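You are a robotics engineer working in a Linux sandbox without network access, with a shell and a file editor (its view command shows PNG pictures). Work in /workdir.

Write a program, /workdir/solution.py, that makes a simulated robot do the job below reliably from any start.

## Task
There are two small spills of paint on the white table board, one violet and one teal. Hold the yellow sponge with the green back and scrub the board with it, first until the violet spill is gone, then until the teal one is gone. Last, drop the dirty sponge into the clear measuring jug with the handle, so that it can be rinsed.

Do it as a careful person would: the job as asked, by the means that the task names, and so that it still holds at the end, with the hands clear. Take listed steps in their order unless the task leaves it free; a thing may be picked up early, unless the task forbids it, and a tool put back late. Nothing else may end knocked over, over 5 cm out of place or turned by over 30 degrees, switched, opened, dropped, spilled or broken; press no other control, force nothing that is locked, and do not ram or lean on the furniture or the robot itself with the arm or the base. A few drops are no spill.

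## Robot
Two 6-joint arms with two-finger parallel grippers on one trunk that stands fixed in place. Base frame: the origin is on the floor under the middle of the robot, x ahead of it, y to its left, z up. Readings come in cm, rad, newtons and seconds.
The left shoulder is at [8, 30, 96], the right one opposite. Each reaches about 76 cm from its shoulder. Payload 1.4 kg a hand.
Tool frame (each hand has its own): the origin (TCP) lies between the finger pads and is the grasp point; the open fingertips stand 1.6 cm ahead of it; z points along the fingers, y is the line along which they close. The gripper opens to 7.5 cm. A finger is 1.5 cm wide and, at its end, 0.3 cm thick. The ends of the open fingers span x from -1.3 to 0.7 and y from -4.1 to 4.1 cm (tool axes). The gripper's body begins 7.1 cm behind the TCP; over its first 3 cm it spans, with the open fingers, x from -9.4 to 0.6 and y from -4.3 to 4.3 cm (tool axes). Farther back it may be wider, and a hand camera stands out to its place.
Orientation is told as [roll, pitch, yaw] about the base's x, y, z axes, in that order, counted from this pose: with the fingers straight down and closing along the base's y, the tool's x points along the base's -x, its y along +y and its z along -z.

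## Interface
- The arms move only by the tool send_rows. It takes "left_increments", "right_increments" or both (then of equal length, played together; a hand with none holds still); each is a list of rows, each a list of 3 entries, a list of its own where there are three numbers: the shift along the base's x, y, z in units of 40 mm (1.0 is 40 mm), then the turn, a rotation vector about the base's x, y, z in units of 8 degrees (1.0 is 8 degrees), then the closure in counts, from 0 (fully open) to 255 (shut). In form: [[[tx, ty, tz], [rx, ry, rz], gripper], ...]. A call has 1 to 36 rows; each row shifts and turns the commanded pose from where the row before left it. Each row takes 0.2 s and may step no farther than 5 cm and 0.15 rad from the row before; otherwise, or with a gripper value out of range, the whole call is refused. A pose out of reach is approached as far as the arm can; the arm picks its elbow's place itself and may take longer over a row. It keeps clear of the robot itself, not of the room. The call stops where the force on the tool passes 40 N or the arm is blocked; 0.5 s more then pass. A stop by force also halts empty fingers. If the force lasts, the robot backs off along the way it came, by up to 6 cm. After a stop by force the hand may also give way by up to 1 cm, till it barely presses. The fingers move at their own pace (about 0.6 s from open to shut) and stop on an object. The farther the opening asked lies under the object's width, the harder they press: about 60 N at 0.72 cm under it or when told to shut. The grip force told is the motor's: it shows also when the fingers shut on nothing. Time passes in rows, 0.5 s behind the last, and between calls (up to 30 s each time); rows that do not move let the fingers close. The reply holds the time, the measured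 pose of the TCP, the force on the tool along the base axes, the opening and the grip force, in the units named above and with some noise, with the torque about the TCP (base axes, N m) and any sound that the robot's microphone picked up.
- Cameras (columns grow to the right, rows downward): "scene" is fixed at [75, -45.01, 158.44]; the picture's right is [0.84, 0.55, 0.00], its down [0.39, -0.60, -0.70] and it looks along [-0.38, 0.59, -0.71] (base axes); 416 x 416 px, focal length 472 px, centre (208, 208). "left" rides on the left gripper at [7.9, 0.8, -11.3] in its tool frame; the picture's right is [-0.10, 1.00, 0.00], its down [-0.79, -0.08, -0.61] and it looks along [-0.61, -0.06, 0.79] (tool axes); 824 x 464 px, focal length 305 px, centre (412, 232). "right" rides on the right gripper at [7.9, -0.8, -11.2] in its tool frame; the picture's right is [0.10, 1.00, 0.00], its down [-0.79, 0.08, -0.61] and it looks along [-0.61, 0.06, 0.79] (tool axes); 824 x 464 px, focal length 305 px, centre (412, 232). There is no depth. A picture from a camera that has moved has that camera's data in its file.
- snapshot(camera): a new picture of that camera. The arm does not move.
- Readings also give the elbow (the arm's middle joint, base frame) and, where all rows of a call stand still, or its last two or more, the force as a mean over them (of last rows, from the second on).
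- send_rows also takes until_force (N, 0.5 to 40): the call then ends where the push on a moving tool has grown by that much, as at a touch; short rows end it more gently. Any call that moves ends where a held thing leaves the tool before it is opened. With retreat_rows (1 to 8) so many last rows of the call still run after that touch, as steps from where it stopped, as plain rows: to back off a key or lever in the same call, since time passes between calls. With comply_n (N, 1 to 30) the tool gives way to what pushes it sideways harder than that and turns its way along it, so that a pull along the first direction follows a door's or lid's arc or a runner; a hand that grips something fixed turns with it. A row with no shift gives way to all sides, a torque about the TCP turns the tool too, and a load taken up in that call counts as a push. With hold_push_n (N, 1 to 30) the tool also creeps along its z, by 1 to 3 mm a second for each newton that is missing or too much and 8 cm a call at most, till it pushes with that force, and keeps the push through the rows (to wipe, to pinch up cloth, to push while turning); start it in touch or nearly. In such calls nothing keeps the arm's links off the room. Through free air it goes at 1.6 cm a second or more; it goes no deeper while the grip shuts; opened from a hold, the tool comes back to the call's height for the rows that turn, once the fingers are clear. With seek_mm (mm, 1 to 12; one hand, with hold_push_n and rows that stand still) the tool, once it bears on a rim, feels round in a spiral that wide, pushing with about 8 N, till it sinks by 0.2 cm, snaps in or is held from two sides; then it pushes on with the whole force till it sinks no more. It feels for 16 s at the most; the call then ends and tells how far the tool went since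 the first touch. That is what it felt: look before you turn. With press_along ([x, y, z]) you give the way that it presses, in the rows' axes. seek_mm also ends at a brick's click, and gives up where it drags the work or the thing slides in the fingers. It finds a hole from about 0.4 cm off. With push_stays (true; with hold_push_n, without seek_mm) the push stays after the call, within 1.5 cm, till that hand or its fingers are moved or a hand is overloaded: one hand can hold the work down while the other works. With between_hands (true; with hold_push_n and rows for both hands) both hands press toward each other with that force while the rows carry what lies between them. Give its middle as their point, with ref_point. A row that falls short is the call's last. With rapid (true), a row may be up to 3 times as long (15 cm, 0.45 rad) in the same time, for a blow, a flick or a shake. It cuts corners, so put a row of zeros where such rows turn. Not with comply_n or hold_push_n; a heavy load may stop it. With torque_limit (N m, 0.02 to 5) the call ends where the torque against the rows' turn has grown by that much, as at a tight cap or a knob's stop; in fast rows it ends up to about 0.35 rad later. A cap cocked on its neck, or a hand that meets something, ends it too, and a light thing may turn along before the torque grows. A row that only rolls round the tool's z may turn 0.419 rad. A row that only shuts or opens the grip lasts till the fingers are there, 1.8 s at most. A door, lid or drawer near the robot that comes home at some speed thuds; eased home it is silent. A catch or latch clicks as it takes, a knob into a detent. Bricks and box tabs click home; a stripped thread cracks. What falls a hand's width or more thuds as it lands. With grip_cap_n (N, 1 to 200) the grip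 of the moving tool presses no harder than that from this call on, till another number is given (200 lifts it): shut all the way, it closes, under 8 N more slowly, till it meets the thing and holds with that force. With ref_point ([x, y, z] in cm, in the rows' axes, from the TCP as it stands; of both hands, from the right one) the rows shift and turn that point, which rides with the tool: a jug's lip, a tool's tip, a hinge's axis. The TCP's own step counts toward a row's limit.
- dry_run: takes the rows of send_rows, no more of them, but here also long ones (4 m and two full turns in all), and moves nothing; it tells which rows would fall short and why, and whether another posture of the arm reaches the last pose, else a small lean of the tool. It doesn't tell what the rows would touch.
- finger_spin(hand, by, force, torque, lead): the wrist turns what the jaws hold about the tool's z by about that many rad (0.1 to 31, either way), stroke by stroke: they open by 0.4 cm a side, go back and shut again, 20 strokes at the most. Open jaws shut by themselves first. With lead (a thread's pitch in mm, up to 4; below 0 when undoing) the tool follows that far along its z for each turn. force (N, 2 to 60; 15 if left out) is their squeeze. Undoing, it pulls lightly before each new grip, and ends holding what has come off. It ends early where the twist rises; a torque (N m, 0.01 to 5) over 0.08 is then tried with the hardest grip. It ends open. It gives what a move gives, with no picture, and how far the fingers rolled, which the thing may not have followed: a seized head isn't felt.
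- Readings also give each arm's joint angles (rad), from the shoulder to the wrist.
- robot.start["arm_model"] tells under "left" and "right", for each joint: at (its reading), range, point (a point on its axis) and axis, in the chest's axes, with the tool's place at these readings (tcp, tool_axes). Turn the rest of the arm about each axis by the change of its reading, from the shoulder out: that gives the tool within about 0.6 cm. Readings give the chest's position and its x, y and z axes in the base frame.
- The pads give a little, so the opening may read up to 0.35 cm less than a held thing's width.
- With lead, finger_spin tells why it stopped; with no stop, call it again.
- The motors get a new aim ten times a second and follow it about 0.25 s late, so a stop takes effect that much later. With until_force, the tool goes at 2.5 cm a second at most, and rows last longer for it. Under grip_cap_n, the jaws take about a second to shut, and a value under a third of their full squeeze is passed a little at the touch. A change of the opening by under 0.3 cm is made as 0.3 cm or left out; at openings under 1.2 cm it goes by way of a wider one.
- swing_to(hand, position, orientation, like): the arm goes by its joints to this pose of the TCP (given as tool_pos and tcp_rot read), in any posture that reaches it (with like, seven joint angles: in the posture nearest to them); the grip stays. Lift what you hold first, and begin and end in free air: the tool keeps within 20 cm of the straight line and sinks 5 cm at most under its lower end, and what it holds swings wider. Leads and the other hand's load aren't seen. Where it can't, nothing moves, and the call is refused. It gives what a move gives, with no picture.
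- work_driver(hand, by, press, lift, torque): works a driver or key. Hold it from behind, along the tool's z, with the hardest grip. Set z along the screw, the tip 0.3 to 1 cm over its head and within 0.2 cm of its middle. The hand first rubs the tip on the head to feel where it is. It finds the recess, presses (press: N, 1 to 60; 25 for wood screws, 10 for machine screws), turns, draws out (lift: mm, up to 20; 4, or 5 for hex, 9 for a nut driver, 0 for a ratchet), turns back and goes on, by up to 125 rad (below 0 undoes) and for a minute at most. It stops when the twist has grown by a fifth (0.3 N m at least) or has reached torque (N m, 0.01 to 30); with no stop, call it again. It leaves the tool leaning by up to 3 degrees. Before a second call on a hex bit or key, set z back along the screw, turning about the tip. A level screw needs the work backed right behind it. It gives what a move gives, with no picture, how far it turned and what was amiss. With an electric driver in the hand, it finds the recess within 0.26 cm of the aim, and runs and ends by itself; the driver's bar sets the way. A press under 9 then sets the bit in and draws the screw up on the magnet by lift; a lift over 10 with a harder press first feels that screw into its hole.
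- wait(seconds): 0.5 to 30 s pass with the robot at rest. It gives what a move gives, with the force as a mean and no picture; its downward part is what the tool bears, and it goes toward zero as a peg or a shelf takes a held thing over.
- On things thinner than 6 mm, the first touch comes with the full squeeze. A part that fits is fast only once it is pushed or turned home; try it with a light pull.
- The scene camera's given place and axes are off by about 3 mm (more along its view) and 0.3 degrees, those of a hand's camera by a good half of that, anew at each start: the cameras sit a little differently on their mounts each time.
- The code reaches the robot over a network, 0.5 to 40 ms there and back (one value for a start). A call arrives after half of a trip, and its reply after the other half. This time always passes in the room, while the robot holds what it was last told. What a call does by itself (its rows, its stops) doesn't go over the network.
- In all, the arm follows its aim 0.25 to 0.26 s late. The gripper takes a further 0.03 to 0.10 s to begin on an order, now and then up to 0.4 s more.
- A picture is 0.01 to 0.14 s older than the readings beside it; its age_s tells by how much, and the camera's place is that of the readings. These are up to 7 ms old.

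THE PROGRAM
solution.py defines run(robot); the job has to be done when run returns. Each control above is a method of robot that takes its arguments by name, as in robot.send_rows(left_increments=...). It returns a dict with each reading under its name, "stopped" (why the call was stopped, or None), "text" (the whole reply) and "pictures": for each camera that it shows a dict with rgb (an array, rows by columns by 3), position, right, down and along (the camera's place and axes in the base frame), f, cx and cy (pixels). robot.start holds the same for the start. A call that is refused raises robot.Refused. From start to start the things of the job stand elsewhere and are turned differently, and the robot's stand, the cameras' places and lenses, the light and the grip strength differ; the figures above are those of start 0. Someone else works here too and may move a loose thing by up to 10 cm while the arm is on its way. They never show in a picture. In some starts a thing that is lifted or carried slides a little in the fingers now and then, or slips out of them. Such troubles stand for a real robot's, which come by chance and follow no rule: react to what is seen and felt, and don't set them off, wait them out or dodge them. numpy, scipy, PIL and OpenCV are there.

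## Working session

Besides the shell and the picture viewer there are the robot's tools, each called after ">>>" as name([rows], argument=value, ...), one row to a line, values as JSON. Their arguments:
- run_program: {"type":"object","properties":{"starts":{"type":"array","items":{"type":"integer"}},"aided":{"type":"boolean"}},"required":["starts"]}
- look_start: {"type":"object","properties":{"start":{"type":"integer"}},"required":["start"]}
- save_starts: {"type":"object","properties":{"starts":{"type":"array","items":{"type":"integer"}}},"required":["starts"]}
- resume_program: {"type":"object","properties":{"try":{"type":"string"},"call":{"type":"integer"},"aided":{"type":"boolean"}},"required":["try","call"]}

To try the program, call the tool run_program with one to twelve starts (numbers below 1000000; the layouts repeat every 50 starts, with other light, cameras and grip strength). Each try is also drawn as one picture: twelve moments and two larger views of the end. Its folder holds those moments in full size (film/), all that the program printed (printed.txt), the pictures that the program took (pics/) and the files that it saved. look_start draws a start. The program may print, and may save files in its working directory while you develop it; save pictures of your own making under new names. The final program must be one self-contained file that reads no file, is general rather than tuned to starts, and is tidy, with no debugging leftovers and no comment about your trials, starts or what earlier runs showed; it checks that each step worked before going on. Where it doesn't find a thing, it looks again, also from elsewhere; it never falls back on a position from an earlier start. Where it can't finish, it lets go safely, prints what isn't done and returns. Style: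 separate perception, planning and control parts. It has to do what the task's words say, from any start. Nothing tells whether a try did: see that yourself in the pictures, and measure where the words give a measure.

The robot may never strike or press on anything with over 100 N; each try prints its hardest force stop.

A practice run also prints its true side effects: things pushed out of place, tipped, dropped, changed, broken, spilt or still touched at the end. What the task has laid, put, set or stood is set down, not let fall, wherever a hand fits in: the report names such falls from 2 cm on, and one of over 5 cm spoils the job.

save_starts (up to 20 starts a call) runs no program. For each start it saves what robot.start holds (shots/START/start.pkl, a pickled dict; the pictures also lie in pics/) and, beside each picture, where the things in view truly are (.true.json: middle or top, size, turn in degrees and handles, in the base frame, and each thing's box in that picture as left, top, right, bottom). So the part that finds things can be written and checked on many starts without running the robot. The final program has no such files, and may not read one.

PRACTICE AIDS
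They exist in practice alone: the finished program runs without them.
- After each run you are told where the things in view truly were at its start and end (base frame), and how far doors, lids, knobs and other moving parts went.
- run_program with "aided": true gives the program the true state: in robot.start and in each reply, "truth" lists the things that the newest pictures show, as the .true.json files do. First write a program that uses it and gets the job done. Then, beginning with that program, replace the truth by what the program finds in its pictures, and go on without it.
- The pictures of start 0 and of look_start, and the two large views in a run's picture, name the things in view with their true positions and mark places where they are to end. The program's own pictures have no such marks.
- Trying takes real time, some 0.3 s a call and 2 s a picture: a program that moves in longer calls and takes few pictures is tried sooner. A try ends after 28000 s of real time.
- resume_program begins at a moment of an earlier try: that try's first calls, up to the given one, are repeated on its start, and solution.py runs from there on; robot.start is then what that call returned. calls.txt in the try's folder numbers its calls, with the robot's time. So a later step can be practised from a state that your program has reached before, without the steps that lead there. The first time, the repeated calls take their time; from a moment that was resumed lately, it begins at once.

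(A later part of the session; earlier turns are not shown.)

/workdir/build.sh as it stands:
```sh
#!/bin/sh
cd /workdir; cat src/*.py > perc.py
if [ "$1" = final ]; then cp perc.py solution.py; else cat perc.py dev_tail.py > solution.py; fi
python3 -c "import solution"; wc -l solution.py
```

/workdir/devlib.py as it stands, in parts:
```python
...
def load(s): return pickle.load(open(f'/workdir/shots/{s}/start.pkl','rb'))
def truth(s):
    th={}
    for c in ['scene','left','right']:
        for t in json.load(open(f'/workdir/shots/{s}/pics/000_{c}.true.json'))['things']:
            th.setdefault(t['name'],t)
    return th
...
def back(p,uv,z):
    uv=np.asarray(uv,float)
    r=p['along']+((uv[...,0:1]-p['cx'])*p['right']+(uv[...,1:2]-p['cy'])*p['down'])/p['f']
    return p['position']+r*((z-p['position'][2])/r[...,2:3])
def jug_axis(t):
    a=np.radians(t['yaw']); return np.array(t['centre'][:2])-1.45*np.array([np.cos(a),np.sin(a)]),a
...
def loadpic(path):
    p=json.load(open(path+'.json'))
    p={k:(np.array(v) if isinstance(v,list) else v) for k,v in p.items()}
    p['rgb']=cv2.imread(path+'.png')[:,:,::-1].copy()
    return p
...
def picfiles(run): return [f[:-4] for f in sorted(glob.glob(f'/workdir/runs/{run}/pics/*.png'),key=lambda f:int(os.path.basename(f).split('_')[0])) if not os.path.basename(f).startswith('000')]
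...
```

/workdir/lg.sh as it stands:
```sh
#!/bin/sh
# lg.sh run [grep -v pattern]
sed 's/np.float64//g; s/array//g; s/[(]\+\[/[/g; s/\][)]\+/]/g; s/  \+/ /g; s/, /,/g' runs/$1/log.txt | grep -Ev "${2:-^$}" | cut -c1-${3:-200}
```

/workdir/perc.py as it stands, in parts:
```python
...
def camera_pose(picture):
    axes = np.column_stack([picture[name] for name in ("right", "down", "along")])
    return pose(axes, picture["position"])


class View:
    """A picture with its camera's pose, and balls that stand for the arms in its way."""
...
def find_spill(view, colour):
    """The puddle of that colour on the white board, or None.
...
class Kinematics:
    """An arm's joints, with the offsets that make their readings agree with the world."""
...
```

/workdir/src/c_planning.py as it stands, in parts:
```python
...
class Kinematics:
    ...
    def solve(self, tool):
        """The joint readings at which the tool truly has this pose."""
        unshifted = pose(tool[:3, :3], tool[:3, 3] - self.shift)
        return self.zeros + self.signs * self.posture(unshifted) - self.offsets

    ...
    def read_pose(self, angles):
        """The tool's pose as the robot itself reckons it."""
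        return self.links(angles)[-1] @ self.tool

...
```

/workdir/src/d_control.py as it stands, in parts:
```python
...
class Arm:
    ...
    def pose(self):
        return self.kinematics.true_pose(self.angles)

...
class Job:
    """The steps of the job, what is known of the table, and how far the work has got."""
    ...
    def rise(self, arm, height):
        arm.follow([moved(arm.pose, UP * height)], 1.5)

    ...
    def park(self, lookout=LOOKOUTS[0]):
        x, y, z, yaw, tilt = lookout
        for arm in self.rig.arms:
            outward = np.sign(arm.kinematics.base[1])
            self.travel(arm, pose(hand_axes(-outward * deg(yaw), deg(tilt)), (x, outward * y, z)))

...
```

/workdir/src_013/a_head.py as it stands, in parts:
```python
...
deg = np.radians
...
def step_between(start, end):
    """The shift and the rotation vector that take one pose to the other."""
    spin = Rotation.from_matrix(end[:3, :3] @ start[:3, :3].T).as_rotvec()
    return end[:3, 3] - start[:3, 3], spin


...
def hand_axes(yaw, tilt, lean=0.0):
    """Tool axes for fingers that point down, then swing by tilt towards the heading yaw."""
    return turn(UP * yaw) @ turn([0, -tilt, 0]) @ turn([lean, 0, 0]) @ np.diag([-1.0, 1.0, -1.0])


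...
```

```bash
cd /workdir && cat > t_lay.py <<'E'
from devlib import *
import perc as P
np.set_printoptions(precision=1,suppress=True,linewidth=170)
for s in list(range(32))+[75,77,125,127,177]:
    d=load(s); th=truth(s); p=d['pictures']['scene']
    c=back(p,[p['cx'],p['cy']],76.0)
    j,a=jug_axis(th['measuring jug'])
    v0=P.View(p,P.camera_pose(p),np.zeros((0,4)))
    sp=[P.find_spill(v0,k) for k in P.COLOURS]
    print(s,'cam',np.array(p['position']),'aim',c[:2],'f%.0f'%p['f'],'sp',np.array(th['sponge']['centre'][:2]),'jug',j,[q and q.centre for q in sp],'chest',np.array(d['chest position']),np.array(d['chest axes'])[0][:2].round(2))
E
python3 t_lay.py | sed 's/array//g; s/  */ /g'
```

```text
0 cam [ 75. -45. 158.4] aim [30.8 22.5] f472 sp [ 45.1 -10.6] jug [54.1 21. ] [([40.4, 9.6]), ([ 58.8, -11.6])] chest [ 0. 0. 96.] [1. 0.]
1 cam [ 97.6 78.4 163.6] aim [ 31.6 -20.8] f572 sp [ 50.3 -13.9] jug [57. 10.7] [([41.6, -4.1]), ([ 60.1, -25.1])] chest [-0. 0. 96.] [1. 0.]
2 cam [ 84.6 -35.1 155.5] aim [25.4 16.7] f478 sp [41.6 -5.7] jug [52.3 14.5] [([36.7, 5.6]), ([ 55.1, -15.6])] chest [ 0. 0. 96.] [1. 0.]
3 cam [ 99.2 1. 155.6] aim [13. 7.1] f537 sp [40.9 -9.7] jug [47.7 22.9] [([37., 6.]), ([ 55.3, -15.1])] chest [ 0. -0. 96.] [1. 0.]
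4 cam [ 72. 36.4 162.2] aim [32.6 -6.6] f469 sp [47.6 -8.8] jug [47.9 14.2] [([36.4, -0.8]), ([ 54.8, -22.1])] chest [ 0. 0. 96.] [1. 0.]
5 cam [118.5 48.8 174.4] aim [ 25.8 -10.9] f572 sp [52.5 -8.6] jug [49.1 17.2] [([39.6, 2.1]), ([ 58.1, -19.1])] chest [-0. 0. 96.] [1. 0.]
6 cam [ 28.4 47.2 160.8] aim [40.6 -9.1] f466 sp [ 49.4 -11.5] jug [52.2 12.2] [([37.2, -1.2]), ([ 55.5, -22.4])] chest [ 0. -0. 96.] [1. 0.]
7 cam [ 98.9 24.9 155. ] aim [32.5 -7.5] f519 sp [ 49.7 -16.2] jug [56.4 13.8] [([44.1, 6. ]), ([ 62.3, -15.2])] chest [ 0. -0. 96.] [1. 0.]
8 cam [ 92.3 18. 161.7] aim [36.5 -8.3] f489 sp [ 49.4 -19.6] jug [56.4 11.7] [([43.6, -1.8]), ([ 62.1, -23. ])] chest [ 0. -0. 96.] [1. 0.]
9 cam [ 28.9 -45.5 162.9] aim [55.6 15.9] f376 sp [ 47.2 -10.3] jug [71.9 14.6] [([46.9, 1.8]), ([ 65.5, -19. ])] chest [-0. -0. 96.] [1. 0.]
10 cam [106. 16.3 156.7] aim [29.1 0.3] f513 sp [ 45. -10.1] jug [56.7 20.5] [([39.9, 8.9]), ([ 58.3, -12.4])] chest [-0. -0. 96.] [1. 0.]
11 cam [115.7 64.8 164.9] aim [ 29.9 -15.5] f572 sp [ 50. -12.4] jug [56.5 15.4] [([46.2, 2.3]), ([ 64.8, -18.5])] chest [ 0. -0. 96.] [1. 0.]
12 cam [ 88.6 58.3 142.8] aim [ 28. -11.4] f559 sp [37.5 -3.5] jug [52.6 23. ] [([40.8, 9.9]), ([ 59.2, -11.3])] chest [-0. 0. 96.] [1. 0.]
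13 cam [ 79.3 -40.8 157.8] aim [27.3 20.1] f465 sp [45.6 -8.6] jug [51.3 21.4] [([36.2, 5.4]), ([ 54.6, -15.8])] chest [-0. 0. 96.] [1. 0.]
14 cam [ 89.4 18.7 168. ] aim [40. -3.5] f492 sp [47.7 -3.7] jug [62.1 15.3] [([36.2, 6.3]), ([ 54.5, -14.9])] chest [-0. 0. 96.] [1. 0.]
15 cam [121. 24.9 186. ] aim [30.1 -2.2] f572 sp [46.8 -8.1] jug [56.4 20. ] [([36.8, 5.2]), ([ 55.4, -16. ])] chest [ 0. 0. 96.] [1. 0.]
16 cam [ 86.9 4.3 164.7] aim [21.7 1.9] f531 sp [51.1 -2.8] jug [48.5 18.5] [([37.8, 6. ]), ([ 56.1, -15.2])] chest [ 0. -0. 96.] [1. 0.]
17 cam [ 92.6 40.9 149.5] aim [35.3 -9.7] f464 sp [ 47.5 -16.5] jug [59.4 18.1] [([44.5, -1.7]), ([ 62.9, -22.6])] chest [ 0. 0. 96.] [1. 0.]
18 cam [ 29.2 -45.8 162.6] aim [49.3 17.6] f383 sp [54.1 0.9] jug [58. 18.8] [([43.9, 6.2]), None] chest [ 0. 0. 96.] [1. 0.]
19 cam [ 87.4 -42.5 153.5] aim [33.2 18.8] f470 sp [ 46.5 -11.7] jug [61.8 16.9] [([40.3, 2.3]), ([ 58.6, -19. ])] chest [ 0. 0. 96.] [1. 0.]
20 cam [109.3 39.6 182.3] aim [21.1 -3.6] f572 sp [30.1 -1.9] jug [57.2 19.1] [([40.6, 13.5]), ([ 38.6, -14.4])] chest [-0. 0. 96.] [1. 0.]
21 cam [ 22.3 50.9 160.4] aim [49. -8.4] f459 sp [ 49.1 -12.3] jug [61.5 15.6] [([ 82.5, -21.5]), ([ 58.5, -18.5])] chest [ 0. 0. 96.] [1. 0.]
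22 cam [ 90.3 -9.1 166.8] aim [23.6 0.9] f509 sp [ 48.7 -17.3] jug [49.9 8. ] [([40.3, -4.3]), ([ 58.6, -25.4])] chest [ 0. -0. 96.] [1. 0.]
23 cam [103.8 0. 154.8] aim [19.3 5.8] f560 sp [41.7 -7.6] jug [56.8 18.9] [([36.8, 6. ]), ([ 55.3, -15. ])] chest [-0. 0. 96.] [1. 0.]
24 cam [106. -19.3 154.5] aim [29.7 12.3] f476 sp [59. -5.8] jug [61.1 21. ] [([48.2, 1.9]), ([ 66.4, -19.1])] chest [-0. -0. 96.] [1. 0.]
25 cam [106.5 24. 194.9] aim [30.1 -5.2] f572 sp [30.8 -4. ] jug [63.6 18.5] [([39.4, 13.1]), ([ 80.7, -27.8])] chest [-0. 0. 96.] [1. 0.]
26 cam [ 94.6 43.8 142.3] aim [ 26.3 -18.5] f572 sp [ 46.8 -11. ] jug [57.2 12.4] [([40.3, 2.3]), ([ 58.8, -18.6])] chest [-0. 0. 96.] [1. 0.]
27 cam [ 55.5 47.1 165.1] aim [ 24.1 -41.6] f572 sp [ 24.2 -38.4] jug [ 46.6 -15.8] [([ 30.3, -22.5]), None] chest [-0. 0. 96.] [1. 0.]
28 cam [105.8 44.3 142.7] aim [26.2 -8.6] f504 sp [ 49.1 -14. ] jug [55.3 24.7] [([43.5, 5.2]), ([ 61.9, -15.9])] chest [ 0. 0. 96.] [1. 0.]
29 cam [ 87.6 36. 152. ] aim [ 24.3 -14. ] f478 sp [ 49.4 -10.7] jug [47.4 14.5] [([40.2, 2.2]), ([ 58.4, -19. ])] chest [-0. -0. 96.] [1. 0.]
30 cam [ 88.6 -10.7 161.9] aim [23.2 7.4] f460 sp [ 44.9 -11.5] jug [48.9 16.5] [([40. , 2.3]), ([ 58.6, -19. ])] chest [ 0. -0. 96.] [1. 0.]
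31 cam [109.5 -0.2 153.9] aim [26.7 4.8] f537 sp [49. -7.4] jug [62.9 17.8] [([43.2, 5.5]), ([ 61.7, -15.7])] chest [ 0. 0. 96.] [1. 0.]
75 cam [ 82.3 30.9 164.8] aim [29.5 -2.5] f482 sp [30.8 -4. ] jug [63.6 18.5] [([39.2, 12.4]), ([ 37. , -15.7])] chest [ 0. -0. 96.] [1. 0.]
77 cam [ 64.4 61.8 196.7] aim [ 24.4 -39.1] f572 sp [ 24.2 -38.4] jug [ 46.6 -15.8] [([ 30.1, -21.6]), None] chest [ 0. -0. 96.] [1. 0.]
125 cam [ 69.8 -42.9 165.2] aim [28.9 21.4] f402 sp [30.8 -4. ] jug [63.6 18.5] [([39.9, 13. ]), ([ 38. , -15.2])] chest [ 0. -0. 96.] [1. 0.]
127 cam [ 75. 48.1 201.9] aim [ 20.3 -37.3] f572 sp [ 24.2 -38.4] jug [ 46.6 -15.8] [([ 30.2, -22.8]), None] chest [ 0. -0. 96.] [1. 0.]
177 cam [ 73.1 45.6 157.3] aim [ 17.5 -42.6] f572 sp [ 24.2 -38.4] jug [ 46.6 -15.8] [([ 29.9, -22.6]), None] chest [ 0. 0. 96.] [1. 0.]
```

```bash
cd /workdir && python3 - <<'E'
import cv2,numpy as np,pickle
a=[cv2.resize(cv2.imread(f'shots/{s}/pics/000_scene.png'),None,fx=1.5,fy=1.5,interpolation=cv2.INTER_CUBIC) for s in (27,25,20)]
b=[cv2.resize(cv2.imread(f'shots/27/pics/000_{c}.png'),(936,527)) for c in ('left','right')]
cv2.imwrite('tmp/m.png',np.vstack([np.hstack(a),np.hstack(b)]))
d=pickle.load(open('shots/27/start.pkl','rb'))
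print({k:v for k,v in d.items() if k not in('pictures','text')})
E
```

```text
{'stopped': None, 't': 0.0, 'left_tool_pos': [39.79, 30.04, 88.5], 'left_tcp_rot': [-0.007, -0.003, -0.002], 'left_force': [0.1, 0.4, -0.1], 'left_torque': [0.0, -0.05, -0.01], 'left_opening': 7.5, 'left_finger_force': 0.2, 'left_joint angles': [-0.003, 0.466, 0.0, 1.628, 1.044, 1.564, -0.005], 'left_elbow': [19.9, 30.1, 119.61], 'right_tool_pos': [39.67, -29.81, 88.41], 'right_tcp_rot': [0.005, 0.002, 0.009], 'right_force': [0.8, 0.0, -0.8], 'right_torque': [0.02, -0.01, 0.01], 'right_opening': 7.5, 'right_finger_force': 0.2, 'right_joint angles': [0.003, 0.468, 0.0, 1.63, 1.045, 1.566, -0.003], 'right_elbow': [19.91, -29.89, 119.6], 'chest position': [-0.01, 0.01, 95.99], 'chest axes': [[1.0, 0.0, 0.0], [0.0, 1.0, 0.0], [0.0, 0.0, 1.0]], 'arm_model': {'left': {'at': [-0.00401, 0.46635, 0.0, 1.62787, 1.04388, 1.56347, -0.00489], 'range': [[-2.58309, 3.01942], [-1.53589, 2.05949], [0.0, 0.0], [0.03491, 3.05433], [-1.53589, 1.53589], [0.03491, 3.10669], [-2.05949, 2.05949]], 'point': [[6.0, 30.0, -4.09], [8.0, 30.01, 0.0], [8.0, 30.01, 0.0], [19.87, 30.05, 23.58], [44.09, 30.15, 16.54], [48.06, 30.17, 9.15], [44.13, 30.13, 5.61]], 'axis': [[0.0, 0.0, -1.0], [-0.004, 1.0, 0.0], [0.0, 0.0, 0.0], [-0.004, 1.0, 0.0], [-0.004, 1.0, 0.0], [1.0, 0.004, 0.0036], [-0.0036, 0.0073, 1.0]], 'slides': [False, False, False, False, False, False, False], 'tcp': [39.78, 30.04, -7.51], 'tool_axes': [[-1.0, 0.0009, -0.0036], [0.0009, 1.0, -0.0073], [0.0036, -0.0073, -1.0]]}, 'right': {'at': [0.00384, 0.46792, 0.0, 1.62979, 1.0451, 1.56539, -0.00419], 'range': [[-2.58309, 3.01942], [-1.53589, 2.05949], [0.0, 0.0], [0.03491, 3.05433], [-1.53589, 1.53589], [0.03491, 3.10669], [-2.05949, 2.05949]], 'point': [[6.0, -30.0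, -4.09], [8.0, -29.99, 0.0], [8.0, -29.99, 0.0], [19.91, -29.94, 23.56], [44.1, -29.85, 16.43], [48.04, -29.84, 9.03], [44.09, -29.84, 5.5]], 'axis': [[0.0, 0.0, 1.0], [-0.0038, 1.0, 0.0], [0.0, 0.0, 0.0], [-0.0038, 1.0, 0.0], [-0.0038, 1.0, 0.0], [-1.0, -0.0038, 0.0012], [-0.0013, 0.0054, -1.0]], 'slides': [False, False, False, False, False, False, False], 'tcp': [39.67, -29.8, -7.59], 'tool_axes': [[-1.0, -0.0079, 0.0012], [-0.0079, 1.0, 0.0055], [-0.0013, 0.0054, -1.0]]}}}
```

View /workdir/tmp/m.png

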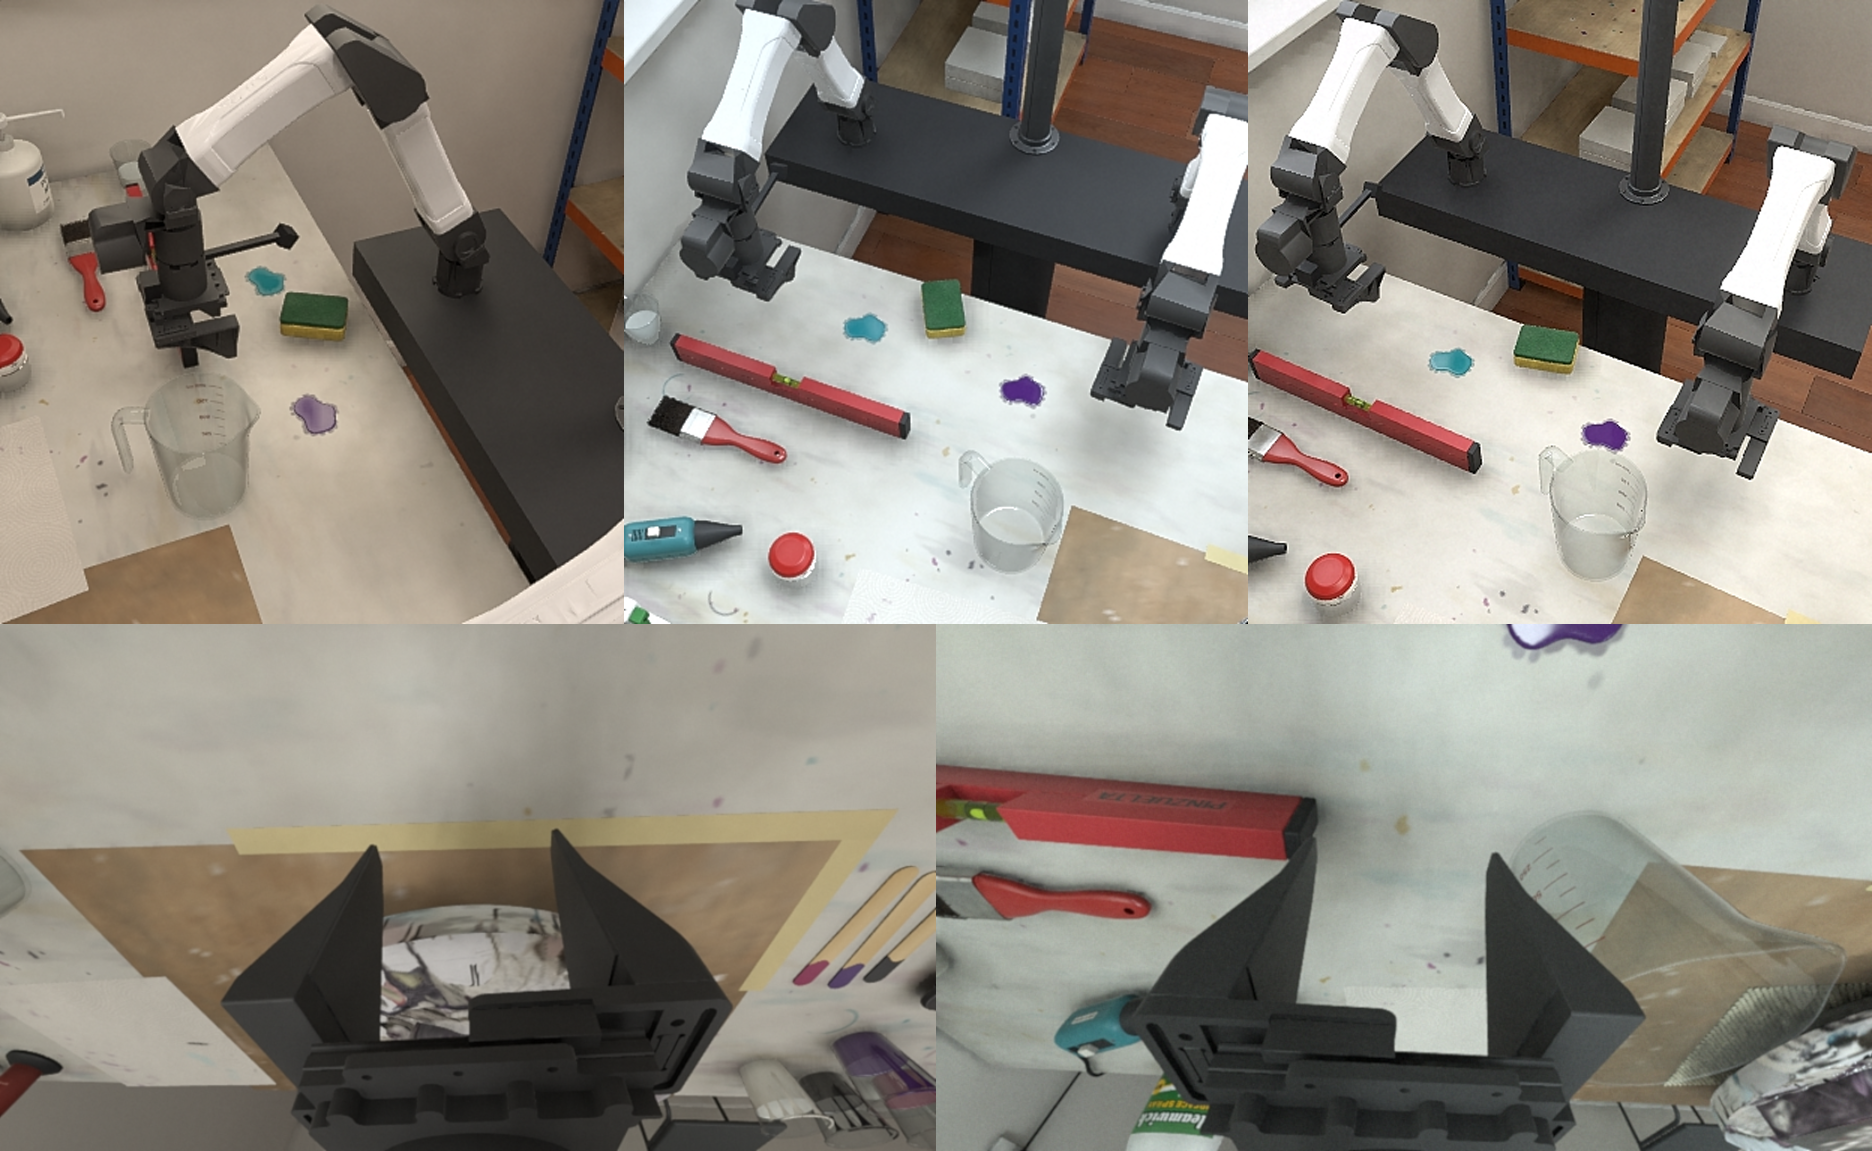

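```bash
cd /workdir && cp -r src src_020 && cat exp_base.py | head -40; cat > tmp/exp.py <<'E'

def run(robot):
    np.set_printoptions(precision=2, suppress=True, linewidth=170)
    job = Job(robot)
    for arm in job.rig.arms: job.rise(arm, 14.0)
    job.park()
    arm = job.rig.arms[0]
    def dry(goal):
        a = arm.kinematics.read_pose(arm.angles); b = arm.kinematics.read_pose(arm.kinematics.solve(goal))
        s, r = step_between(a, b)
        return robot.dry_run(right_increments=[[(s / 4).tolist(), (r / deg(8)).tolist(), 0]])
    for x, y, z, yaw, tilt in ((24, -38, 79, -22, 24), (24, -38, 79, -22, 0), (24, -38, 79, -22, -15), (24, -38, 79, 70, 0), (30, -22, 79, 15, 24), (20, -36, 88, -22, 24), (30, -4, 79, 40, 24), (90, 0, 79, 0, 24)):
        r = dry(pose(hand_axes(deg(yaw), deg(tilt)), (x, y, z)))
        print((x, y, z, yaw, tilt), {k: v for k, v in r.items() if k != 'pictures'})
E
cat src/a_head.py src/b_perception.py src/c_planning.py src/d_control.py tmp/exp.py > solution.py
```

```text
import numpy as np, cv2
from scipy.spatial.transform import Rotation as Rot
R0=np.diag([-1.,1,-1])
def rot(yaw,tilt,lean=0): return Rot.from_euler('xyz',[lean,-tilt,yaw]).as_matrix()@R0
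def proj(p,P):
    d=np.asarray(P,float)-p['position']; z=d@p['along']
    return np.stack([p['cx']+p['f']*(d@p['right'])/z,p['cy']+p['f']*(d@p['down'])/z],-1)
class Arm:
    def __init__(s,robot,side,state):
        s.robot=robot; s.side=side; s.st=state; s.grip=0
    @property
    def r(s): return s.st['r']
    @property
    def pos(s): return np.array(s.r[s.side+'_tool_pos'])
    @property
    def R(s): return Rot.from_euler('xyz',s.r[s.side+'_tcp_rot']).as_matrix()@R0
    def show(s,tag):
        r=s.r;k=s.side
        print(tag,'t',r['t'],'pos',r[k+'_tool_pos'],'rot',np.degrees(r[k+'_tcp_rot']).round(1),'F',r[k+'_force'],'T',r[k+'_torque'],'op',r[k+'_opening'],r[k+'_finger_force'],'q',r[k+'_joint angles'],'stop',r['stopped'],list(r.get('pictures',{})))
    def send(s,steps,tag='',**kw):
        rows=[[list(map(float,np.array(d)/4)),list(map(float,np.degrees(w)/8)),s.grip] for d,w in steps]
        s.st['r']=s.robot.send_rows(**{s.side+'_increments':rows},**kw)
        s.show(tag)
        return s.r
    def move(s,pos,R,v=2.5,tag='',**kw):
        d=np.array(pos)-s.pos; w=Rot.from_matrix(R@s.R.T).as_rotvec()
        n=int(max(1,np.ceil(max(np.linalg.norm(d)/v,np.linalg.norm(w)/0.12))))
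        return s.send([(d/n,w/n)]*n,tag+' want %s'%np.round(pos,2),**kw)
def true(r,name):
    for t in r.get('truth',[]):
        if t['name']==name: return t
Z=np.zeros(3)
```

>>> run_program(starts=[27], aided=true)

```text
start 27: the program ran to its end; ended at 11 s after 12 calls; force stops 0; side effects: none; picture: runs/022_start27/film.png
truly, at the start (base frame, cm): sponge middle [24.2, -38.4, 77.6]; measuring jug middle [47.9, -16.3, 83.2], turned -22.0 degrees; spirit level middle [43.5, -56.0, 78.6], turned -90.0 degrees; paint tray middle [67.5, 30.0, 81.1], turned to 0.0 degrees (shut 0.0, open 360.0); turntable middle [67.2, 29.9, 77.9], turned -90.0 degrees; dial middle [68.0, -43.0, 80.8], turned to 0.0 degrees (shut 0.0, open 355.0); cream grip mat middle [69.8, 27.0, 76.2], turned -80.0 degrees; wet bloom painting middle [72.2, 27.7, 83.6], turned -115.0 degrees; timer middle [68.0, -43.0, 77.7], turned -90.0 degrees; flat brush middle [54.0, -63.0, 76.8], turned -90.0 degrees; magenta-tipped stir stick middle [56.5, 63.5, 76.1], turned -4.0 degrees; paper towel middle [77.7, -19.6, 76.0], its own corners [[62.7, -6.7, 76.1], [64.9, -34.6, 76.0], [92.7, -32.4, 76.0], [90.5, -4.6, 76.1]], 100% lying open; violet-tipped stir stick middle [57.0, 66.5, 76.1], turned 2.0 degrees; black-tipped stir stick middle [56.0, 69.7, 76.1], turned -1.0 degrees
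truly, at the end (base frame, cm): sponge middle [24.2, -38.4, 77.6]; measuring jug middle [47.9, -16.3, 83.2], turned -22.0 degrees; spirit level middle [43.5, -56.0, 78.6], turned -90.0 degrees; flat brush middle [54.0, -63.0, 76.8], turned -90.0 degrees
truly, parts that move: paint tray turns from 0 (shut) to 360 (open) degrees: 0 at the start, 0 to 0 on the way, 0 at the end; dial turns from 0 (shut) to 355 (open) degrees: 0 at the start, 0 to 0 on the way, 0 at the end
th the tool turned by [0.192, 0.489, 0.0] rad about the base axes)", 'truth': [{'name': 'sponge', 'centre': [24.2, -38.4, 77.6], 'corners': [[29.6, -37.9, 77.7], [21.6, -33.7, 78.9], [18.8, -38.9, 76.3], [26.8, -43.1, 76.3]], 'top_z': 79.2}, {'name': 'measuring jug', 'centre': [47.9, -16.3, 83.2], 'size': [17.3, 12.0, 14.5], 'yaw': -22.0, 'tilt': 0, 'foot_top_z': [76.0, 90.5], 'handles': [[55.3, -19.4, 84.0]]}, {'name': 'spirit level', 'centre': [43.5, -56.0, 78.6], 'size': [40.0, 2.2, 5.2], 'yaw': -90.0, 'tilt': 0, 'foot_top_z': [76.0, 81.2]}, {'name': 'flat brush', 'centre': [54.0, -63.0, 76.8], 'size': [22.0, 5.1, 1.7], 'yaw': -90.0, 'tilt': 0, 'foot_top_z': [76.0, 77.7], 'handles': [[54.0, -56.6, 76.8]]}]}
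(30, -4, 79, 40, 24) {'stopped': None, 'text': 'every row is in reach', 'every row is in reach': '', 'truth': [{'name': 'sponge', 'centre': [24.2, -38.4, 77.6], 'corners': [[29.6, -37.9, 77.7], [21.6, -33.7, 78.9], [18.8, -38.9, 76.3], [26.8, -43.1, 76.3]], 'top_z': 79.2}, {'name': 'measuring jug', 'centre': [47.9, -16.3, 83.2], 'size': [17.3, 12.0, 14.5], 'yaw': -22.0, 'tilt': 0, 'foot_top_z': [76.0, 90.5], 'handles': [[55.3, -19.4, 84.0]]}, {'name': 'spirit level', 'centre': [43.5, -56.0, 78.6], 'size': [40.0, 2.2, 5.2], 'yaw': -90.0, 'tilt': 0, 'foot_top_z': [76.0, 81.2]}, {'name': 'flat brush', 'centre': [54.0, -63.0, 76.8], 'size': [22.0, 5.1, 1.7], 'yaw': -90.0, 'tilt': 0, 'foot_top_z': [76.0, 77.7], 'handles': [[54.0, -56.6, 76.8]]}]}
(90, 0, 79, 0, 24) {'stopped': None, 'text': "right hand would fall short: row 1 (row 1: the arm would meet the robot's body; short by 16.6 cm and 0.209 rad; no clear posture reaches the last pose from here)", 'right hand would fall short': "row 1 (row 1: the arm would meet the robot's body; short by 16.6 cm and 0.209 rad; no clear posture reaches the last pose from here)", 'truth': [{'name': 'sponge', 'centre': [24.2, -38.4, 77.6], 'corners': [[29.6, -37.9, 77.7], [21.6, -33.7, 78.9], [18.8, -38.9, 76.3], [26.8, -43.1, 76.3]], 'top_z': 79.2}, {'name': 'measuring jug', 'centre': [47.9, -16.3, 83.2], 'size': [17.3, 12.0, 14.5], 'yaw': -22.0, 'tilt': 0, 'foot_top_z': [76.0, 90.5], 'handles': [[55.3, -19.4, 84.0]]}, {'name': 'spirit level', 'centre': [43.5, -56.0, 78.6], 'size': [40.0, 2.2, 5.2], 'yaw': -90.0, 'tilt': 0, 'foot_top_z': [76.0, 81.2]}, {'name': 'flat brush', 'centre': [54.0, -63.0, 76.8], 'size': [22.0, 5.1, 1.7], 'yaw': -90.0, 'tilt': 0, 'foot_top_z': [76.0, 77.7], 'handles': [[54.0, -56.6, 76.8]]}]}
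```

```bash
cd /workdir && sed -E "s/, '(right hand would|every row is in reach': ).*//; s/'truth.*//" runs/022_start27/printed.txt | cut -c1-420; python3 - <<'E'
from devlib import *
import perc as P
np.set_printoptions(precision=1,suppress=True,linewidth=170)
k=P.Kinematics(load(27),'right')
def ypt(T): return np.degrees(P.Rotation.from_matrix(T[:3,:3]@np.diag([-1.,1,-1])).as_euler('xyz')[::-1]*[1,-1,1]).round(0)
for f in picfiles('020_start27')[:24]:
    if f.endswith('right'):
        p=loadpic(f); c=P.camera_pose(p); T=c@np.linalg.inv(k.camera); print(f[-9:],T[:3,3],ypt(T),'cam',c[:3,3],k.solve(T).round(2))
E
```

```text
(24, -38, 79, -22, 24) {'stopped': None, 'text': "right hand would fall short: row 1 (row 1: the arm would meet the robot's body; short by 2.2 cm and 0.07 rad; no clear posture reaches the last pose from here; it does with the tool turned by [-0.087, 0.227, -0.07] rad about the base axes)"
(24, -38, 79, -22, 0) {'stopped': None, 'text': 'every row is in reach'
(24, -38, 79, -22, -15) {'stopped': None, 'text': 'every row is in reach'
(24, -38, 79, 70, 0) {'stopped': None, 'text': 'every row is in reach'
(30, -22, 79, 15, 24) {'stopped': None, 'text': "right hand would fall short: row 1 (row 1: the arm would meet the robot's body; short by 0.4 cm and 0.0 rad; no clear posture reaches the last pose from here; it does with the tool turned by [-0.209, 0.14, -0.07] rad about the base axes)"
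(20, -36, 88, -22, 24) {'stopped': None, 'text': "right hand would fall short: row 1 (row 1: the arm would meet the robot's body; short by 6.3 cm and 0.244 rad; no clear posture reaches the last pose from here; it does with the tool turned by [0.192, 0.489, 0.0] rad about the base axes)"
(30, -4, 79, 40, 24) {'stopped': None, 'text': 'every row is in reach'
(90, 0, 79, 0, 24) {'stopped': None, 'text': "right hand would fall short: row 1 (row 1: the arm would meet the robot's body; short by 16.6 cm and 0.209 rad; no clear posture reaches the last pose from here)"
009_right [ 30.1 -42.1 106.3] [20. 45. -0.] cam [ 17.6 -47.6 108.7] [-0.8 -0.3  1.8  1.2  0.9 -0.9]
012_right [ 21.9 -37.7  94.3] [-13.  31.   2.] cam [  9.3 -36.1  99.7] [-0.6 -0.7  2.5  0.9  1.4 -0.3]
015_right [ 18.6 -41.5  88.9] [19. 25. -1.] cam [  7.5 -46.   95.7] [-0.9 -0.5  2.5  0.9  1.2 -1.2]
017_right [ 18.6 -40.9  88.9] [-26.  12.  20.] cam [  7.7 -40.9  97.4] [-1.  -0.2  2.4  1.   1.2 -0.6]
019_right [ 20.1 -39.2  89.2] [-26.  12.  10.] cam [  9.9 -37.3  98.4] [-0.7 -0.3  2.5  0.9  1.4 -0.3]
021_right [ 20.  -39.2  89.2] [-26.  12.  10.] cam [  9.9 -37.3  98.4] [-0.7 -0.3  2.5  0.9  1.4 -0.3]
024_right [ 23.  -38.4  90.4] [-26.   1.   0.] cam [ 15.4 -35.6 101.6] [-0.5 -0.1  2.2  1.   1.6 -0. ]
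027_right [ 30.1 -42.  106.2] [20. 45. -0.] cam [ 17.6 -47.4 108.8] [-0.7 -0.3  1.8  1.2  0.9 -0.9]
036_right [ 23.3 -37.8  94.3] [-16.  30.   2.] cam [ 11.  -35.6 100.2] [-0.5 -0.7  2.4  0.8  1.4 -0.2]
042_right [ 23.3 -37.8  94.3] [-16.  30.   2.] cam [ 11.  -35.6 100.2] [-0.5 -0.7  2.4  0.8  1.4 -0.2]
047_right [ 23.3 -37.8  94.3] [-16.  30.   2.] cam [ 11.  -35.6 100.2] [-0.5 -0.7  2.5  0.8  1.4 -0.2]
053_right [ 23.3 -37.8  94.3] [-16.  30.   2.] cam [ 11.  -35.6 100.2] [-0.5 -0.7  2.5  0.8  1.4 -0.2]
058_right [ 23.3 -37.8  94.2] [-16.  30.   2.] cam [ 11.  -35.6 100.2] [-0.5 -0.7  2.5  0.8  1.4 -0.2]
064_right [ 23.3 -37.8  94.2] [-16.  30.   2.] cam [ 11.  -35.5 100.1] [-0.5 -0.7  2.5  0.8  1.4 -0.2]
067_right [ 29.4 -41.  106.1] [20. 45. -0.] cam [ 16.9 -46.2 108.6] [-0.7 -0.3  1.9  1.1  0.9 -0.9]
```

```bash
cd /workdir && ./build.sh && echo "MOST_ROUNDS = 4" >> solution.py
```

```text
1562 solution.py
```

>>> run_program(starts=[25,22], aided=true)

```text
start 25: the program ran to its end; ended at 271 s after 198 calls; force stops 0; side effects: none; picture: runs/023_start25/film.png
truly, at the start (base frame, cm): sponge middle [30.8, -4.0, 77.6]; measuring jug middle [62.9, 17.2, 83.2], turned -118.0 degrees; spirit level middle [53.5, -21.0, 78.6], turned -90.0 degrees; cup of varnish middle [52.0, -48.0, 79.6], turned -90.0 degrees; flat brush middle [64.0, -28.0, 76.8], turned -90.0 degrees; jug of pouring medium middle [72.0, -46.0, 83.3], turned -90.0 degrees; blower switch middle [82.0, -26.9, 81.4], slid to 0.0 (shut 0.0, open 1.4); paint blower middle [80.5, -24.1, 78.5], turned -62.0 degrees; dial middle [78.0, -8.0, 80.8], turned to 0.0 degrees (shut 0.0, open 355.0)
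truly, at the end (base frame, cm): sponge middle [30.8, -4.4, 77.6]; measuring jug middle [62.9, 17.2, 83.2], turned -118.0 degrees; cup of varnish middle [52.0, -48.0, 79.6], turned -90.0 degrees; spirit level middle [53.5, -21.0, 78.6], turned -90.0 degrees; medium pump middle [70.1, -46.0, 93.9], slid to -0.0 (shut 0.0, open 1.3)
truly, parts that move: blower switch slides from 0 (shut) to 14 (open) mm: 0 at the start, 0 to 0 on the way, 0 at the end; dial turns from 0 (shut) to 355 (open) degrees: 0 at the start, 0 to 0 on the way, 0 at the end; medium pump slides from 0 (shut) to 13 (open) mm: -0 at the start, -0 to -0 on the way, -0 at the end
Setback: this hold does not reach the paint
Setback: this hold does not reach the paint
Setback: this hold does not reach the paint
Setback: this hold does not reach the paint
Not done: the teal spill is not seen to be gone; the sponge is not seen in the jug.

start 22: the program ran to its end; ended at 314 s after 192 calls; force stops 0; side effects: none; picture: runs/023_start22/film.png
truly, at the start (base frame, cm): sponge middle [48.7, -17.3, 77.6]; measuring jug middle [49.0, 9.2, 83.2], turned 127.0 degrees; wet bloom painting middle [35.0, 60.0, 83.6], turned -70.0 degrees; paint tray middle [30.0, 58.4, 81.1], turned to 0.0 degrees (shut 0.0, open 360.0); cream grip mat middle [33.8, 57.9, 76.2], turned -35.0 degrees; paper towel middle [72.3, 30.5, 76.0], its own corners [[52.6, 29.0, 76.1], [73.9, 10.8, 76.0], [92.0, 32.1, 76.0], [70.8, 50.2, 76.1]], 100% lying open; spirit level middle [73.9, -19.4, 78.6], turned -45.0 degrees
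truly, at the end (base frame, cm): sponge middle [49.7, 8.8, 81.1]; measuring jug middle [49.0, 9.2, 83.2], turned 127.0 degrees; wet bloom painting middle [35.0, 60.0, 83.6], turned -70.0 degrees; paint tray middle [30.0, 58.4, 81.1], turned to 0.0 degrees (shut 0.0, open 360.0); cream grip mat middle [33.8, 57.9, 76.2], turned -35.0 degrees
truly, parts that move: paint tray turns from 0 (shut) to 360 (open) degrees: 0 at the start, 0 to 0 on the way, 0 at the end; dial turns from 0 (shut) to 355 (open) degrees: 0 at the start, 0 to 0 on the way, 0 at the end; medium pump slides from 0 (shut) to 13 (open) mm: -0 at the start, -0 to -0 on the way, -0 at the end; gas knob of the torch turns from 0 (shut) to 90 (open) degrees: 0 at the start, 0 to 0 on the way, 0 at the end; igniter of the torch slides from 0 (shut) to 4 (open) mm: -0 at the start, -0 to -0 on the way, -0 at the end
Both spills are gone and the sponge is in the jug.
```

```bash
cd /workdir; ./lg.sh 023_start25 '^.{9} (jug|calib|hold)' 230; echo; ./lg.sh 023_start22 '^.{9} (jug|calib|hold)' 230
```

```text
 10.2 8 calib -30.0 [9] [-1.3 -0.1 0.8 0.6 -1.4 1.1] [-0.11 -0.01 -0.03]
 10.2 8 calib 30.0 [9] [ 1. -0.6 -0. -1.6 -0.2 -3.7] [-0.12 0.11 -0.15]
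 10.2 8 jug [63.09,18.7 ],[208,252],5) true [ 63.58 18.48 -118. ] [('1_scene',0.92,[63.1,18.7],('2_right',0.48,[62.5,18.6],('3_left',0.53,[62.6,18.2]]
 10.2 8 survey rinsing False sponge [29.96,-3.95,77.6 ],[0.,0.,1.] true [30.8 -4. 77.6] {'violet': [39.37,13.1 ],True),'teal': [ 80.67,-27.76],False)}
 36.1 26 calib -30.0 [9] [-1.5 -0.3 1.2 0.5 -1.6 1. ] [-0.15 0.01 -0.09]
 36.1 26 calib 30.0 [9] [ 0.6 -0.4 0.5 -2. -0.9 -4.1] [-0.17 0.18 -0.23]
 36.1 26 jug [63.1 ,18.69],[164,256],11) true [ 63.58 18.48 -118. ] [('11_scene',0.93,[63.1,18.7],('12_right',0.44,[63.1,19.1],('13_left',0.52,[62.9,17.9]]
 36.1 26 survey rinsing False sponge [29.97,-3.94,77.6 ],[0.,0.,1.] true [30.8 -4. 77.6] {'violet': [39.37,13.1 ],True),'teal': [ 80.67,-27.76],False)}
 36.1 26 calib 30.0 [8,9,8,8,8,8,8] [-0.1 0.5 0.4 -3.2 -1.2 -4.2] [-1.31 0.02 0.41]
 36.1 26 choose left 166.9 [29.97 -3.94 78.4 ] [27. 18. -0.] shift None clutter 4.0
 42.7 29 jug [63.1,18.7],[ 44,264],9) true [ 63.58 18.48 -118. ] [('14_scene',0.92,[63.1,18.7],('15_right',0.45,[63.2,19.5]]
 48.9 38 closed in err in tool [-0.16 0.1 0.09] seen-plan [-0.08 -0.32 0.36] seen-true [-0.91 -0.26 0.36]
 52.6 41 hold 3.33 8.5 held [0.08 0. 1.45] seen [-0.13 -0.42 2.02] pitch 13 ag 0.87 21_left est-true [-0.72 -0.07 0.14] tcp [29.63 -3.96 85.56] [26. 15. 2.]
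 55.0 43 hold 3.33 8.0 held [0.08 0. 1.45] seen [-0.13 -0.43 2.08] pitch 13 ag 0.87 22_left est-true [-0.93 0.04 0.06] tcp [29.61 -4.24 88.26] [-5. 18. 0.]
 55.0 45 jug [63.1 ,18.69],[ 44,264],6) true [ 63.58 18.48 -118. ] [('23_scene',0.93,[63.1,18.7],('24_right',0.46,[62.9,18.9]]
 57.8 47 hold 3.33 8.7 held [0.08 0. 1.45] seen [-0.13 -0.39 2.05] pitch 13 ag 0.87 25_left est-true [-0.58 0.23 -0.11] tcp [39.01 13.1 86.2 ] [-27. 17. -0.]
 57.8 49 jug [62.99,18.69],[ 44,264],5) true [ 63.58 18.48 -118. ] [('26_scene',0.92,[63. ,18.7],('27_right',0.48,[62.7,18.7]]
 68.2 60 down [ 0.25 -0.14 -1.02] F [-2.7,2.0,12.7] [-27. 18. -0.]
 68.2 60 spiral [4.5 4.5 4.5 4.5 4.5 4.5 4.5 4.5 4.5 4.5 4.5 4.5] 0.0
113.0 73 hold 3.33 9.2 held [0.08 0. 1.45] seen [ 0.07 -0.27 1.73] pitch 18 ag 0.88 28_left est-true [-0.59 0.06 -0.05] tcp [29.45 -4.41 88.06] [-5. 18. 0.]
113.0 75 jug [63.09,18.69],[ 44,264],7) true [ 63.58 18.48 -118. ] [('29_scene',0.93,[63.1,18.7],('30_right',0.5,[62.6,18.7]]
113.0 75 remains violet [] insight 1.00 ['22_left','23_scene','28_left','29_scene']
120.6 81 hold 3.36 9.5 held [0.08 0. 1.45] seen [ 0.04 -0.1 1.43] pitch 16 ag 0.88 31_left est-true [-0.7 0.26 -0.37] tcp [32.42 10.36 78.84] [-36. 17. -0.]
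120.6 83 jug [62.99,18.69],[ 44,264],6) true [ 63.58 18.48 -118. ] [('32_scene',0.92,[63. ,18.7],('33_right',0.47,[62.6,18.7]]
120.6 83 SETBACK in rub this hold does not reach the paint
136.5 92 down [ 0.08 -0.34 -0.53] F [-1.5,0.8,5.7] [-55. 18. -0.]
138.2 93 release left [29.77 -3.78 77.78] [-55. 18. -0.]
144.6 98 calib -30.0 [8] [-1.4 -0.4 1.4 0.2 -1.8 1. ] [-0.13 0.05 -0.14]
144.6 98 calib 30.0 [8] [-0.1 0.5 0.4 -3.2 -1.2 -4.2] [-1.31 0.01 0.39]
144.6 98 jug [62.9,18.7],[208,256],6) true [ 63.58 18.48 -118. ] [('34_scene',0.92,[63.1,18.7],('35_right',0.46,[62.9,19.4],('36_left',0.48,[62.8,18.5]]
144.6 98 survey rinsing False sponge [29.73,-4.42,77.6 ],[0.,0.,1.] true [30.6 -4.5 77.6] {'violet': [39.37,13.1 ],True),'teal': [ 80.67,-27.76],False)}
144.6 98 choose left 499.7 [29.73 -4.42 78.4 ] [-55. 18. 0.] shift None clutter 8.7
163.4 117 closed in err in tool [-0. -0.13 0.01] seen-plan [-0.09 0.35 0.39] seen-true [-0.97 0.43 0.39]
163.4 118 STOP stopped in row 2 (left hand): the held thing left the tool; the commanded pose is now the 
167.7 121 SETBACK in rub this hold does not reach the paint
180.9 129 down [ 0.06 -0.18 -0.09] F [-1.6,2.3,5.1] [-55. 18. 0.]
182.7 130 release left [29.81 -3.84 78.22] [-55. 18. 0.]
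189.0 135 survey rinsing False sponge [29.82,-4.17,77.6 ],[0.,0.,1.] true [30.7 -4.3 77.6] {'violet': [39.37,13.1 ],True),'teal': [ 80.67,-27.76],False)}
189.0 135 choose left 499.7 [29.82 -4.17 78.4 ] [-54. 18. 0.] shift None clutter 9.1
206.7 153 closed in err in tool [ 0.1 -0.16 -0.07] seen-plan [-0.17 0.33 0.36] seen-true [-1.05 0.46 0.36]
206.7 154 STOP stopped in row 3 (left hand): the held thing left the tool; the commanded pose is now the 
208.8 155 STOP stopped in row 2 (left hand): the held thing left the tool; the commanded pose is now the 
212.8 158 SETBACK in rub this hold does not reach the paint
226.2 166 down [ 0.1 -0.19 -0.21] F [-0.1,1.4,5.4] [-55. 18. -0.]
227.9 167 release left [29.86 -3.8 77.77] [-55. 18. 0.]
234.3 172 survey rinsing False sponge [29.98,-4.34,77.6 ],[0.,0.,1.] true [30.8 -4.4 77.6] {'violet': [39.37,13.1 ],True),'teal': [ 80.67,-27.76],False)}
234.3 172 choose left 499.7 [29.98 -4.34 78.4 ] [-54. 18. 0.] shift None clutter 9.3
246.3 184 closed in err in tool [0.02 0.04 0.06] seen-plan [-0.07 0.38 0.39] seen-true [-0.88 0.45 0.39]
250.1 187 SETBACK in rub this hold does not reach the paint
263.0 195 down [ 0.11 -0.17 -0.2 ] F [-0.6,0.0,5.5] [-55. 18. 0.]
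264.8 196 release left [29.9 -3.86 78.33] [-55. 18. 0.]

 10.4 8 calib -30.0 [10] [ 0.4 -1.1 -0.2 -0.9 0.2 -1.9] [-0.1 -0.02 -0.08]
 10.4 8 calib 30.0 [9] [-1.7 1.1 0.2 0.1 -2.2 2. ] [0.03 0.08 0.01]
 10.4 8 jug [49.8 ,8.61],[124,128],2) true [ 49.87 8.04 127. ] [('1_scene',0.85,[49.8,8.6],('2_right',0.57,[49.7,8.3],('3_left',0.7,[49.8,8.9]]
 10.4 8 survey rinsing False sponge [ 48.63,-16.64,77.6 ],[0.,0.,1.] true [ 48.7 -17.3 77.6] {'violet': [40.3 ,-4.28],True),'teal': [ 58.59,-25.39],True)}
 34.9 26 calib -30.0 [10] [-0.1 -1.3 0.1 -0.9 -0.4 -2.3] [-0.15 -0.05 -0.17]
 34.9 26 calib 30.0 [9] [-2. 1.6 0.5 -0.1 -2.4 1.8] [ 0.02 0.13 -0.04]
 34.9 26 jug [49.79,8.62],[124,128],2) true [ 49.87 8.04 127. ] [('11_scene',0.86,[49.8,8.6],('12_right',0.61,[49.6,8.4],('13_left',0.74,[49.7,9. ]]
 34.9 26 survey rinsing False sponge [ 48.63,-16.64,77.6 ],[0.,0.,1.] true [ 48.7 -17.3 77.6] {'violet': [40.3 ,-4.28],True),'teal': [ 58.59,-25.39],True)}
 34.9 26 calib -30.0 [9,10,9,10,9,8,9] [ 0.4 0.1 0.2 -2.5 0.1 -2.2] [-0.57 0.35 0.53]
 34.9 26 choose right 2.1 [ 48.63 -16.64 78.4 ] [-27. 24. 0.] shift None clutter 8.1
 40.2 29 jug [49.79,8.64],[108,324],15) true [ 49.87 8.04 127. ] [('14_scene',0.85,[49.8,8.6],('15_left',0.71,[49.8,8.9]]
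 49.0 41 closed in err in tool [-0.23 0.12 -0.19] seen-plan [0.05 0.12 0.18] seen-true [-0.02 0.78 0.19]
 49.0 42 STOP stopped in row 4 (right hand): the held thing left the tool; the commanded pose is now the
 53.9 45 hold 3.36 10.2 held [0.09 0. 1.14] seen [-0.02 0.32 1.51] pitch 20 ag 0.89 21_right est-true [ 0.13 0.54 -0.08] tcp [ 48.33 -16.7 85.72] [-27. 21. -0.]
 58.9 48 hold 3.36 10.4 held [0.09 0. 1.14] seen [-0.01 0.34 1.51] pitch 20 ag 0.89 22_right est-true [ 0.29 0.23 -0.1 ] tcp [ 53.31 -19.62 87.98] [63. 24. -0.]
 58.9 50 jug [49.78,8.73],[108,324],13) true [ 49.87 8.04 127. ] [('23_scene',0.84,[49.8,8.6],('24_left',0.72,[49.7,8.9]]
 61.8 52 hold 3.36 10.3 held [0.09 0. 1.14] seen [0.02 0.67 1.46] pitch 20 ag 0.88 25_right est-true [0.09 0.26 0.03] tcp [39.91 -4.65 84.72] [57. 23. 1.]
 61.8 54 jug [49.76,8.66],[112,344],13) true [ 49.87 8.04 127. ] [('26_scene',0.84,[49.8,8.7],('27_left',0.71,[49.5,9.2]]
 71.8 65 down [ 0.35 0.28 -0.54] F [-3.9,-3.1,12.5] [57. 24. -0.]
 71.8 65 spiral [3.75 2.25 2.25 2.25 4.5 4.5 4.5 4.5 4.5 4.5 4.5 4.5 ] 1.7
116.5 78 hold 3.36 9.7 held [0.09 0. 1.14] seen [0.02 0.35 1.52] pitch 21 ag 0.89 28_right est-true [ 0.31 0.21 -0.16] tcp [ 53.33 -19.44 87.92] [63. 24. -0.]
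116.5 80 jug [49.77,8.74],[108,324],16) true [ 49.87 8.04 127. ] [('29_scene',0.84,[49.8,8.6],('30_left',0.72,[49.5,9. ]]
116.5 80 remains violet [[37.89,-2.34],(1.11)),[43.56,-6.37],(0.38))] insight 1.00 ['22_right','23_scene','28_right','29_scene']
119.7 82 hold 3.36 10.3 held [0.09 0. 1.14] seen [0.05 0.24 1.46] pitch 21 ag 0.89 31_right est-true [0.07 0.28 0.14] tcp [37.31 -2.77 84.83] [41. 23. 1.]
119.7 84 jug [49.77,8.65],[108,324],14) true [ 49.87 8.04 127. ] [('32_scene',0.84,[49.8,8.6],('33_left',0.73,[49.5,9. ]]
129.9 95 down [ 0.31 0.29 -0.59] F [-3.6,-3.2,14.3] [41. 24. 0.]
129.9 95 spiral [3. 2.25 2.25 3. 4.5 4.5 4.5 4.5 4.5 4.5 4.5 4.5 ] 1.2
174.9 110 remains violet [[43.66,-6.17],(0.31))] insight 1.00 ['22_right','23_scene','34_right','35_scene']
186.5 123 down [ 0.39 0.35 -0.53] F [-1.5,-1.2,7.0] [12. 24. -0.]
186.5 123 spiral [4.5 3. 2.25 2.25 3. 4.5 4.5 4.5 4.5 4.5 4.5 4.5 ] 1.6
232.5 139 remains violet [] insight 1.00 ['22_right','23_scene','40_right','41_scene']
248.8 158 down [ 0.42 0.08 -0.8 ] F [-9.9,-0.1,6.2] [ 5. 24. 0.]
248.8 158 spiral [4.5 4.5 4.5 4.5 4.5 4.5 4.5 4.5 4.5 4.5 4.5 4.5] 0.0
293.3 173 remains teal [] insight 1.00 ['43_right','44_scene','49_right','50_scene']
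306.9 187 release right [49.53 8.49 94.57] [-163. 90. -155.]
313.6 192 injug True [('60_scene',[1.8],('61_right',[1.0],('62_left',[0.9]] true [49.7 8.8 81.1]
313.6 192 survey rinsing True sponge None true [49.7 8.8 81.1] {'violet': [40.3 ,-4.28],True),'teal': [ 58.59,-25.39],True)}
```

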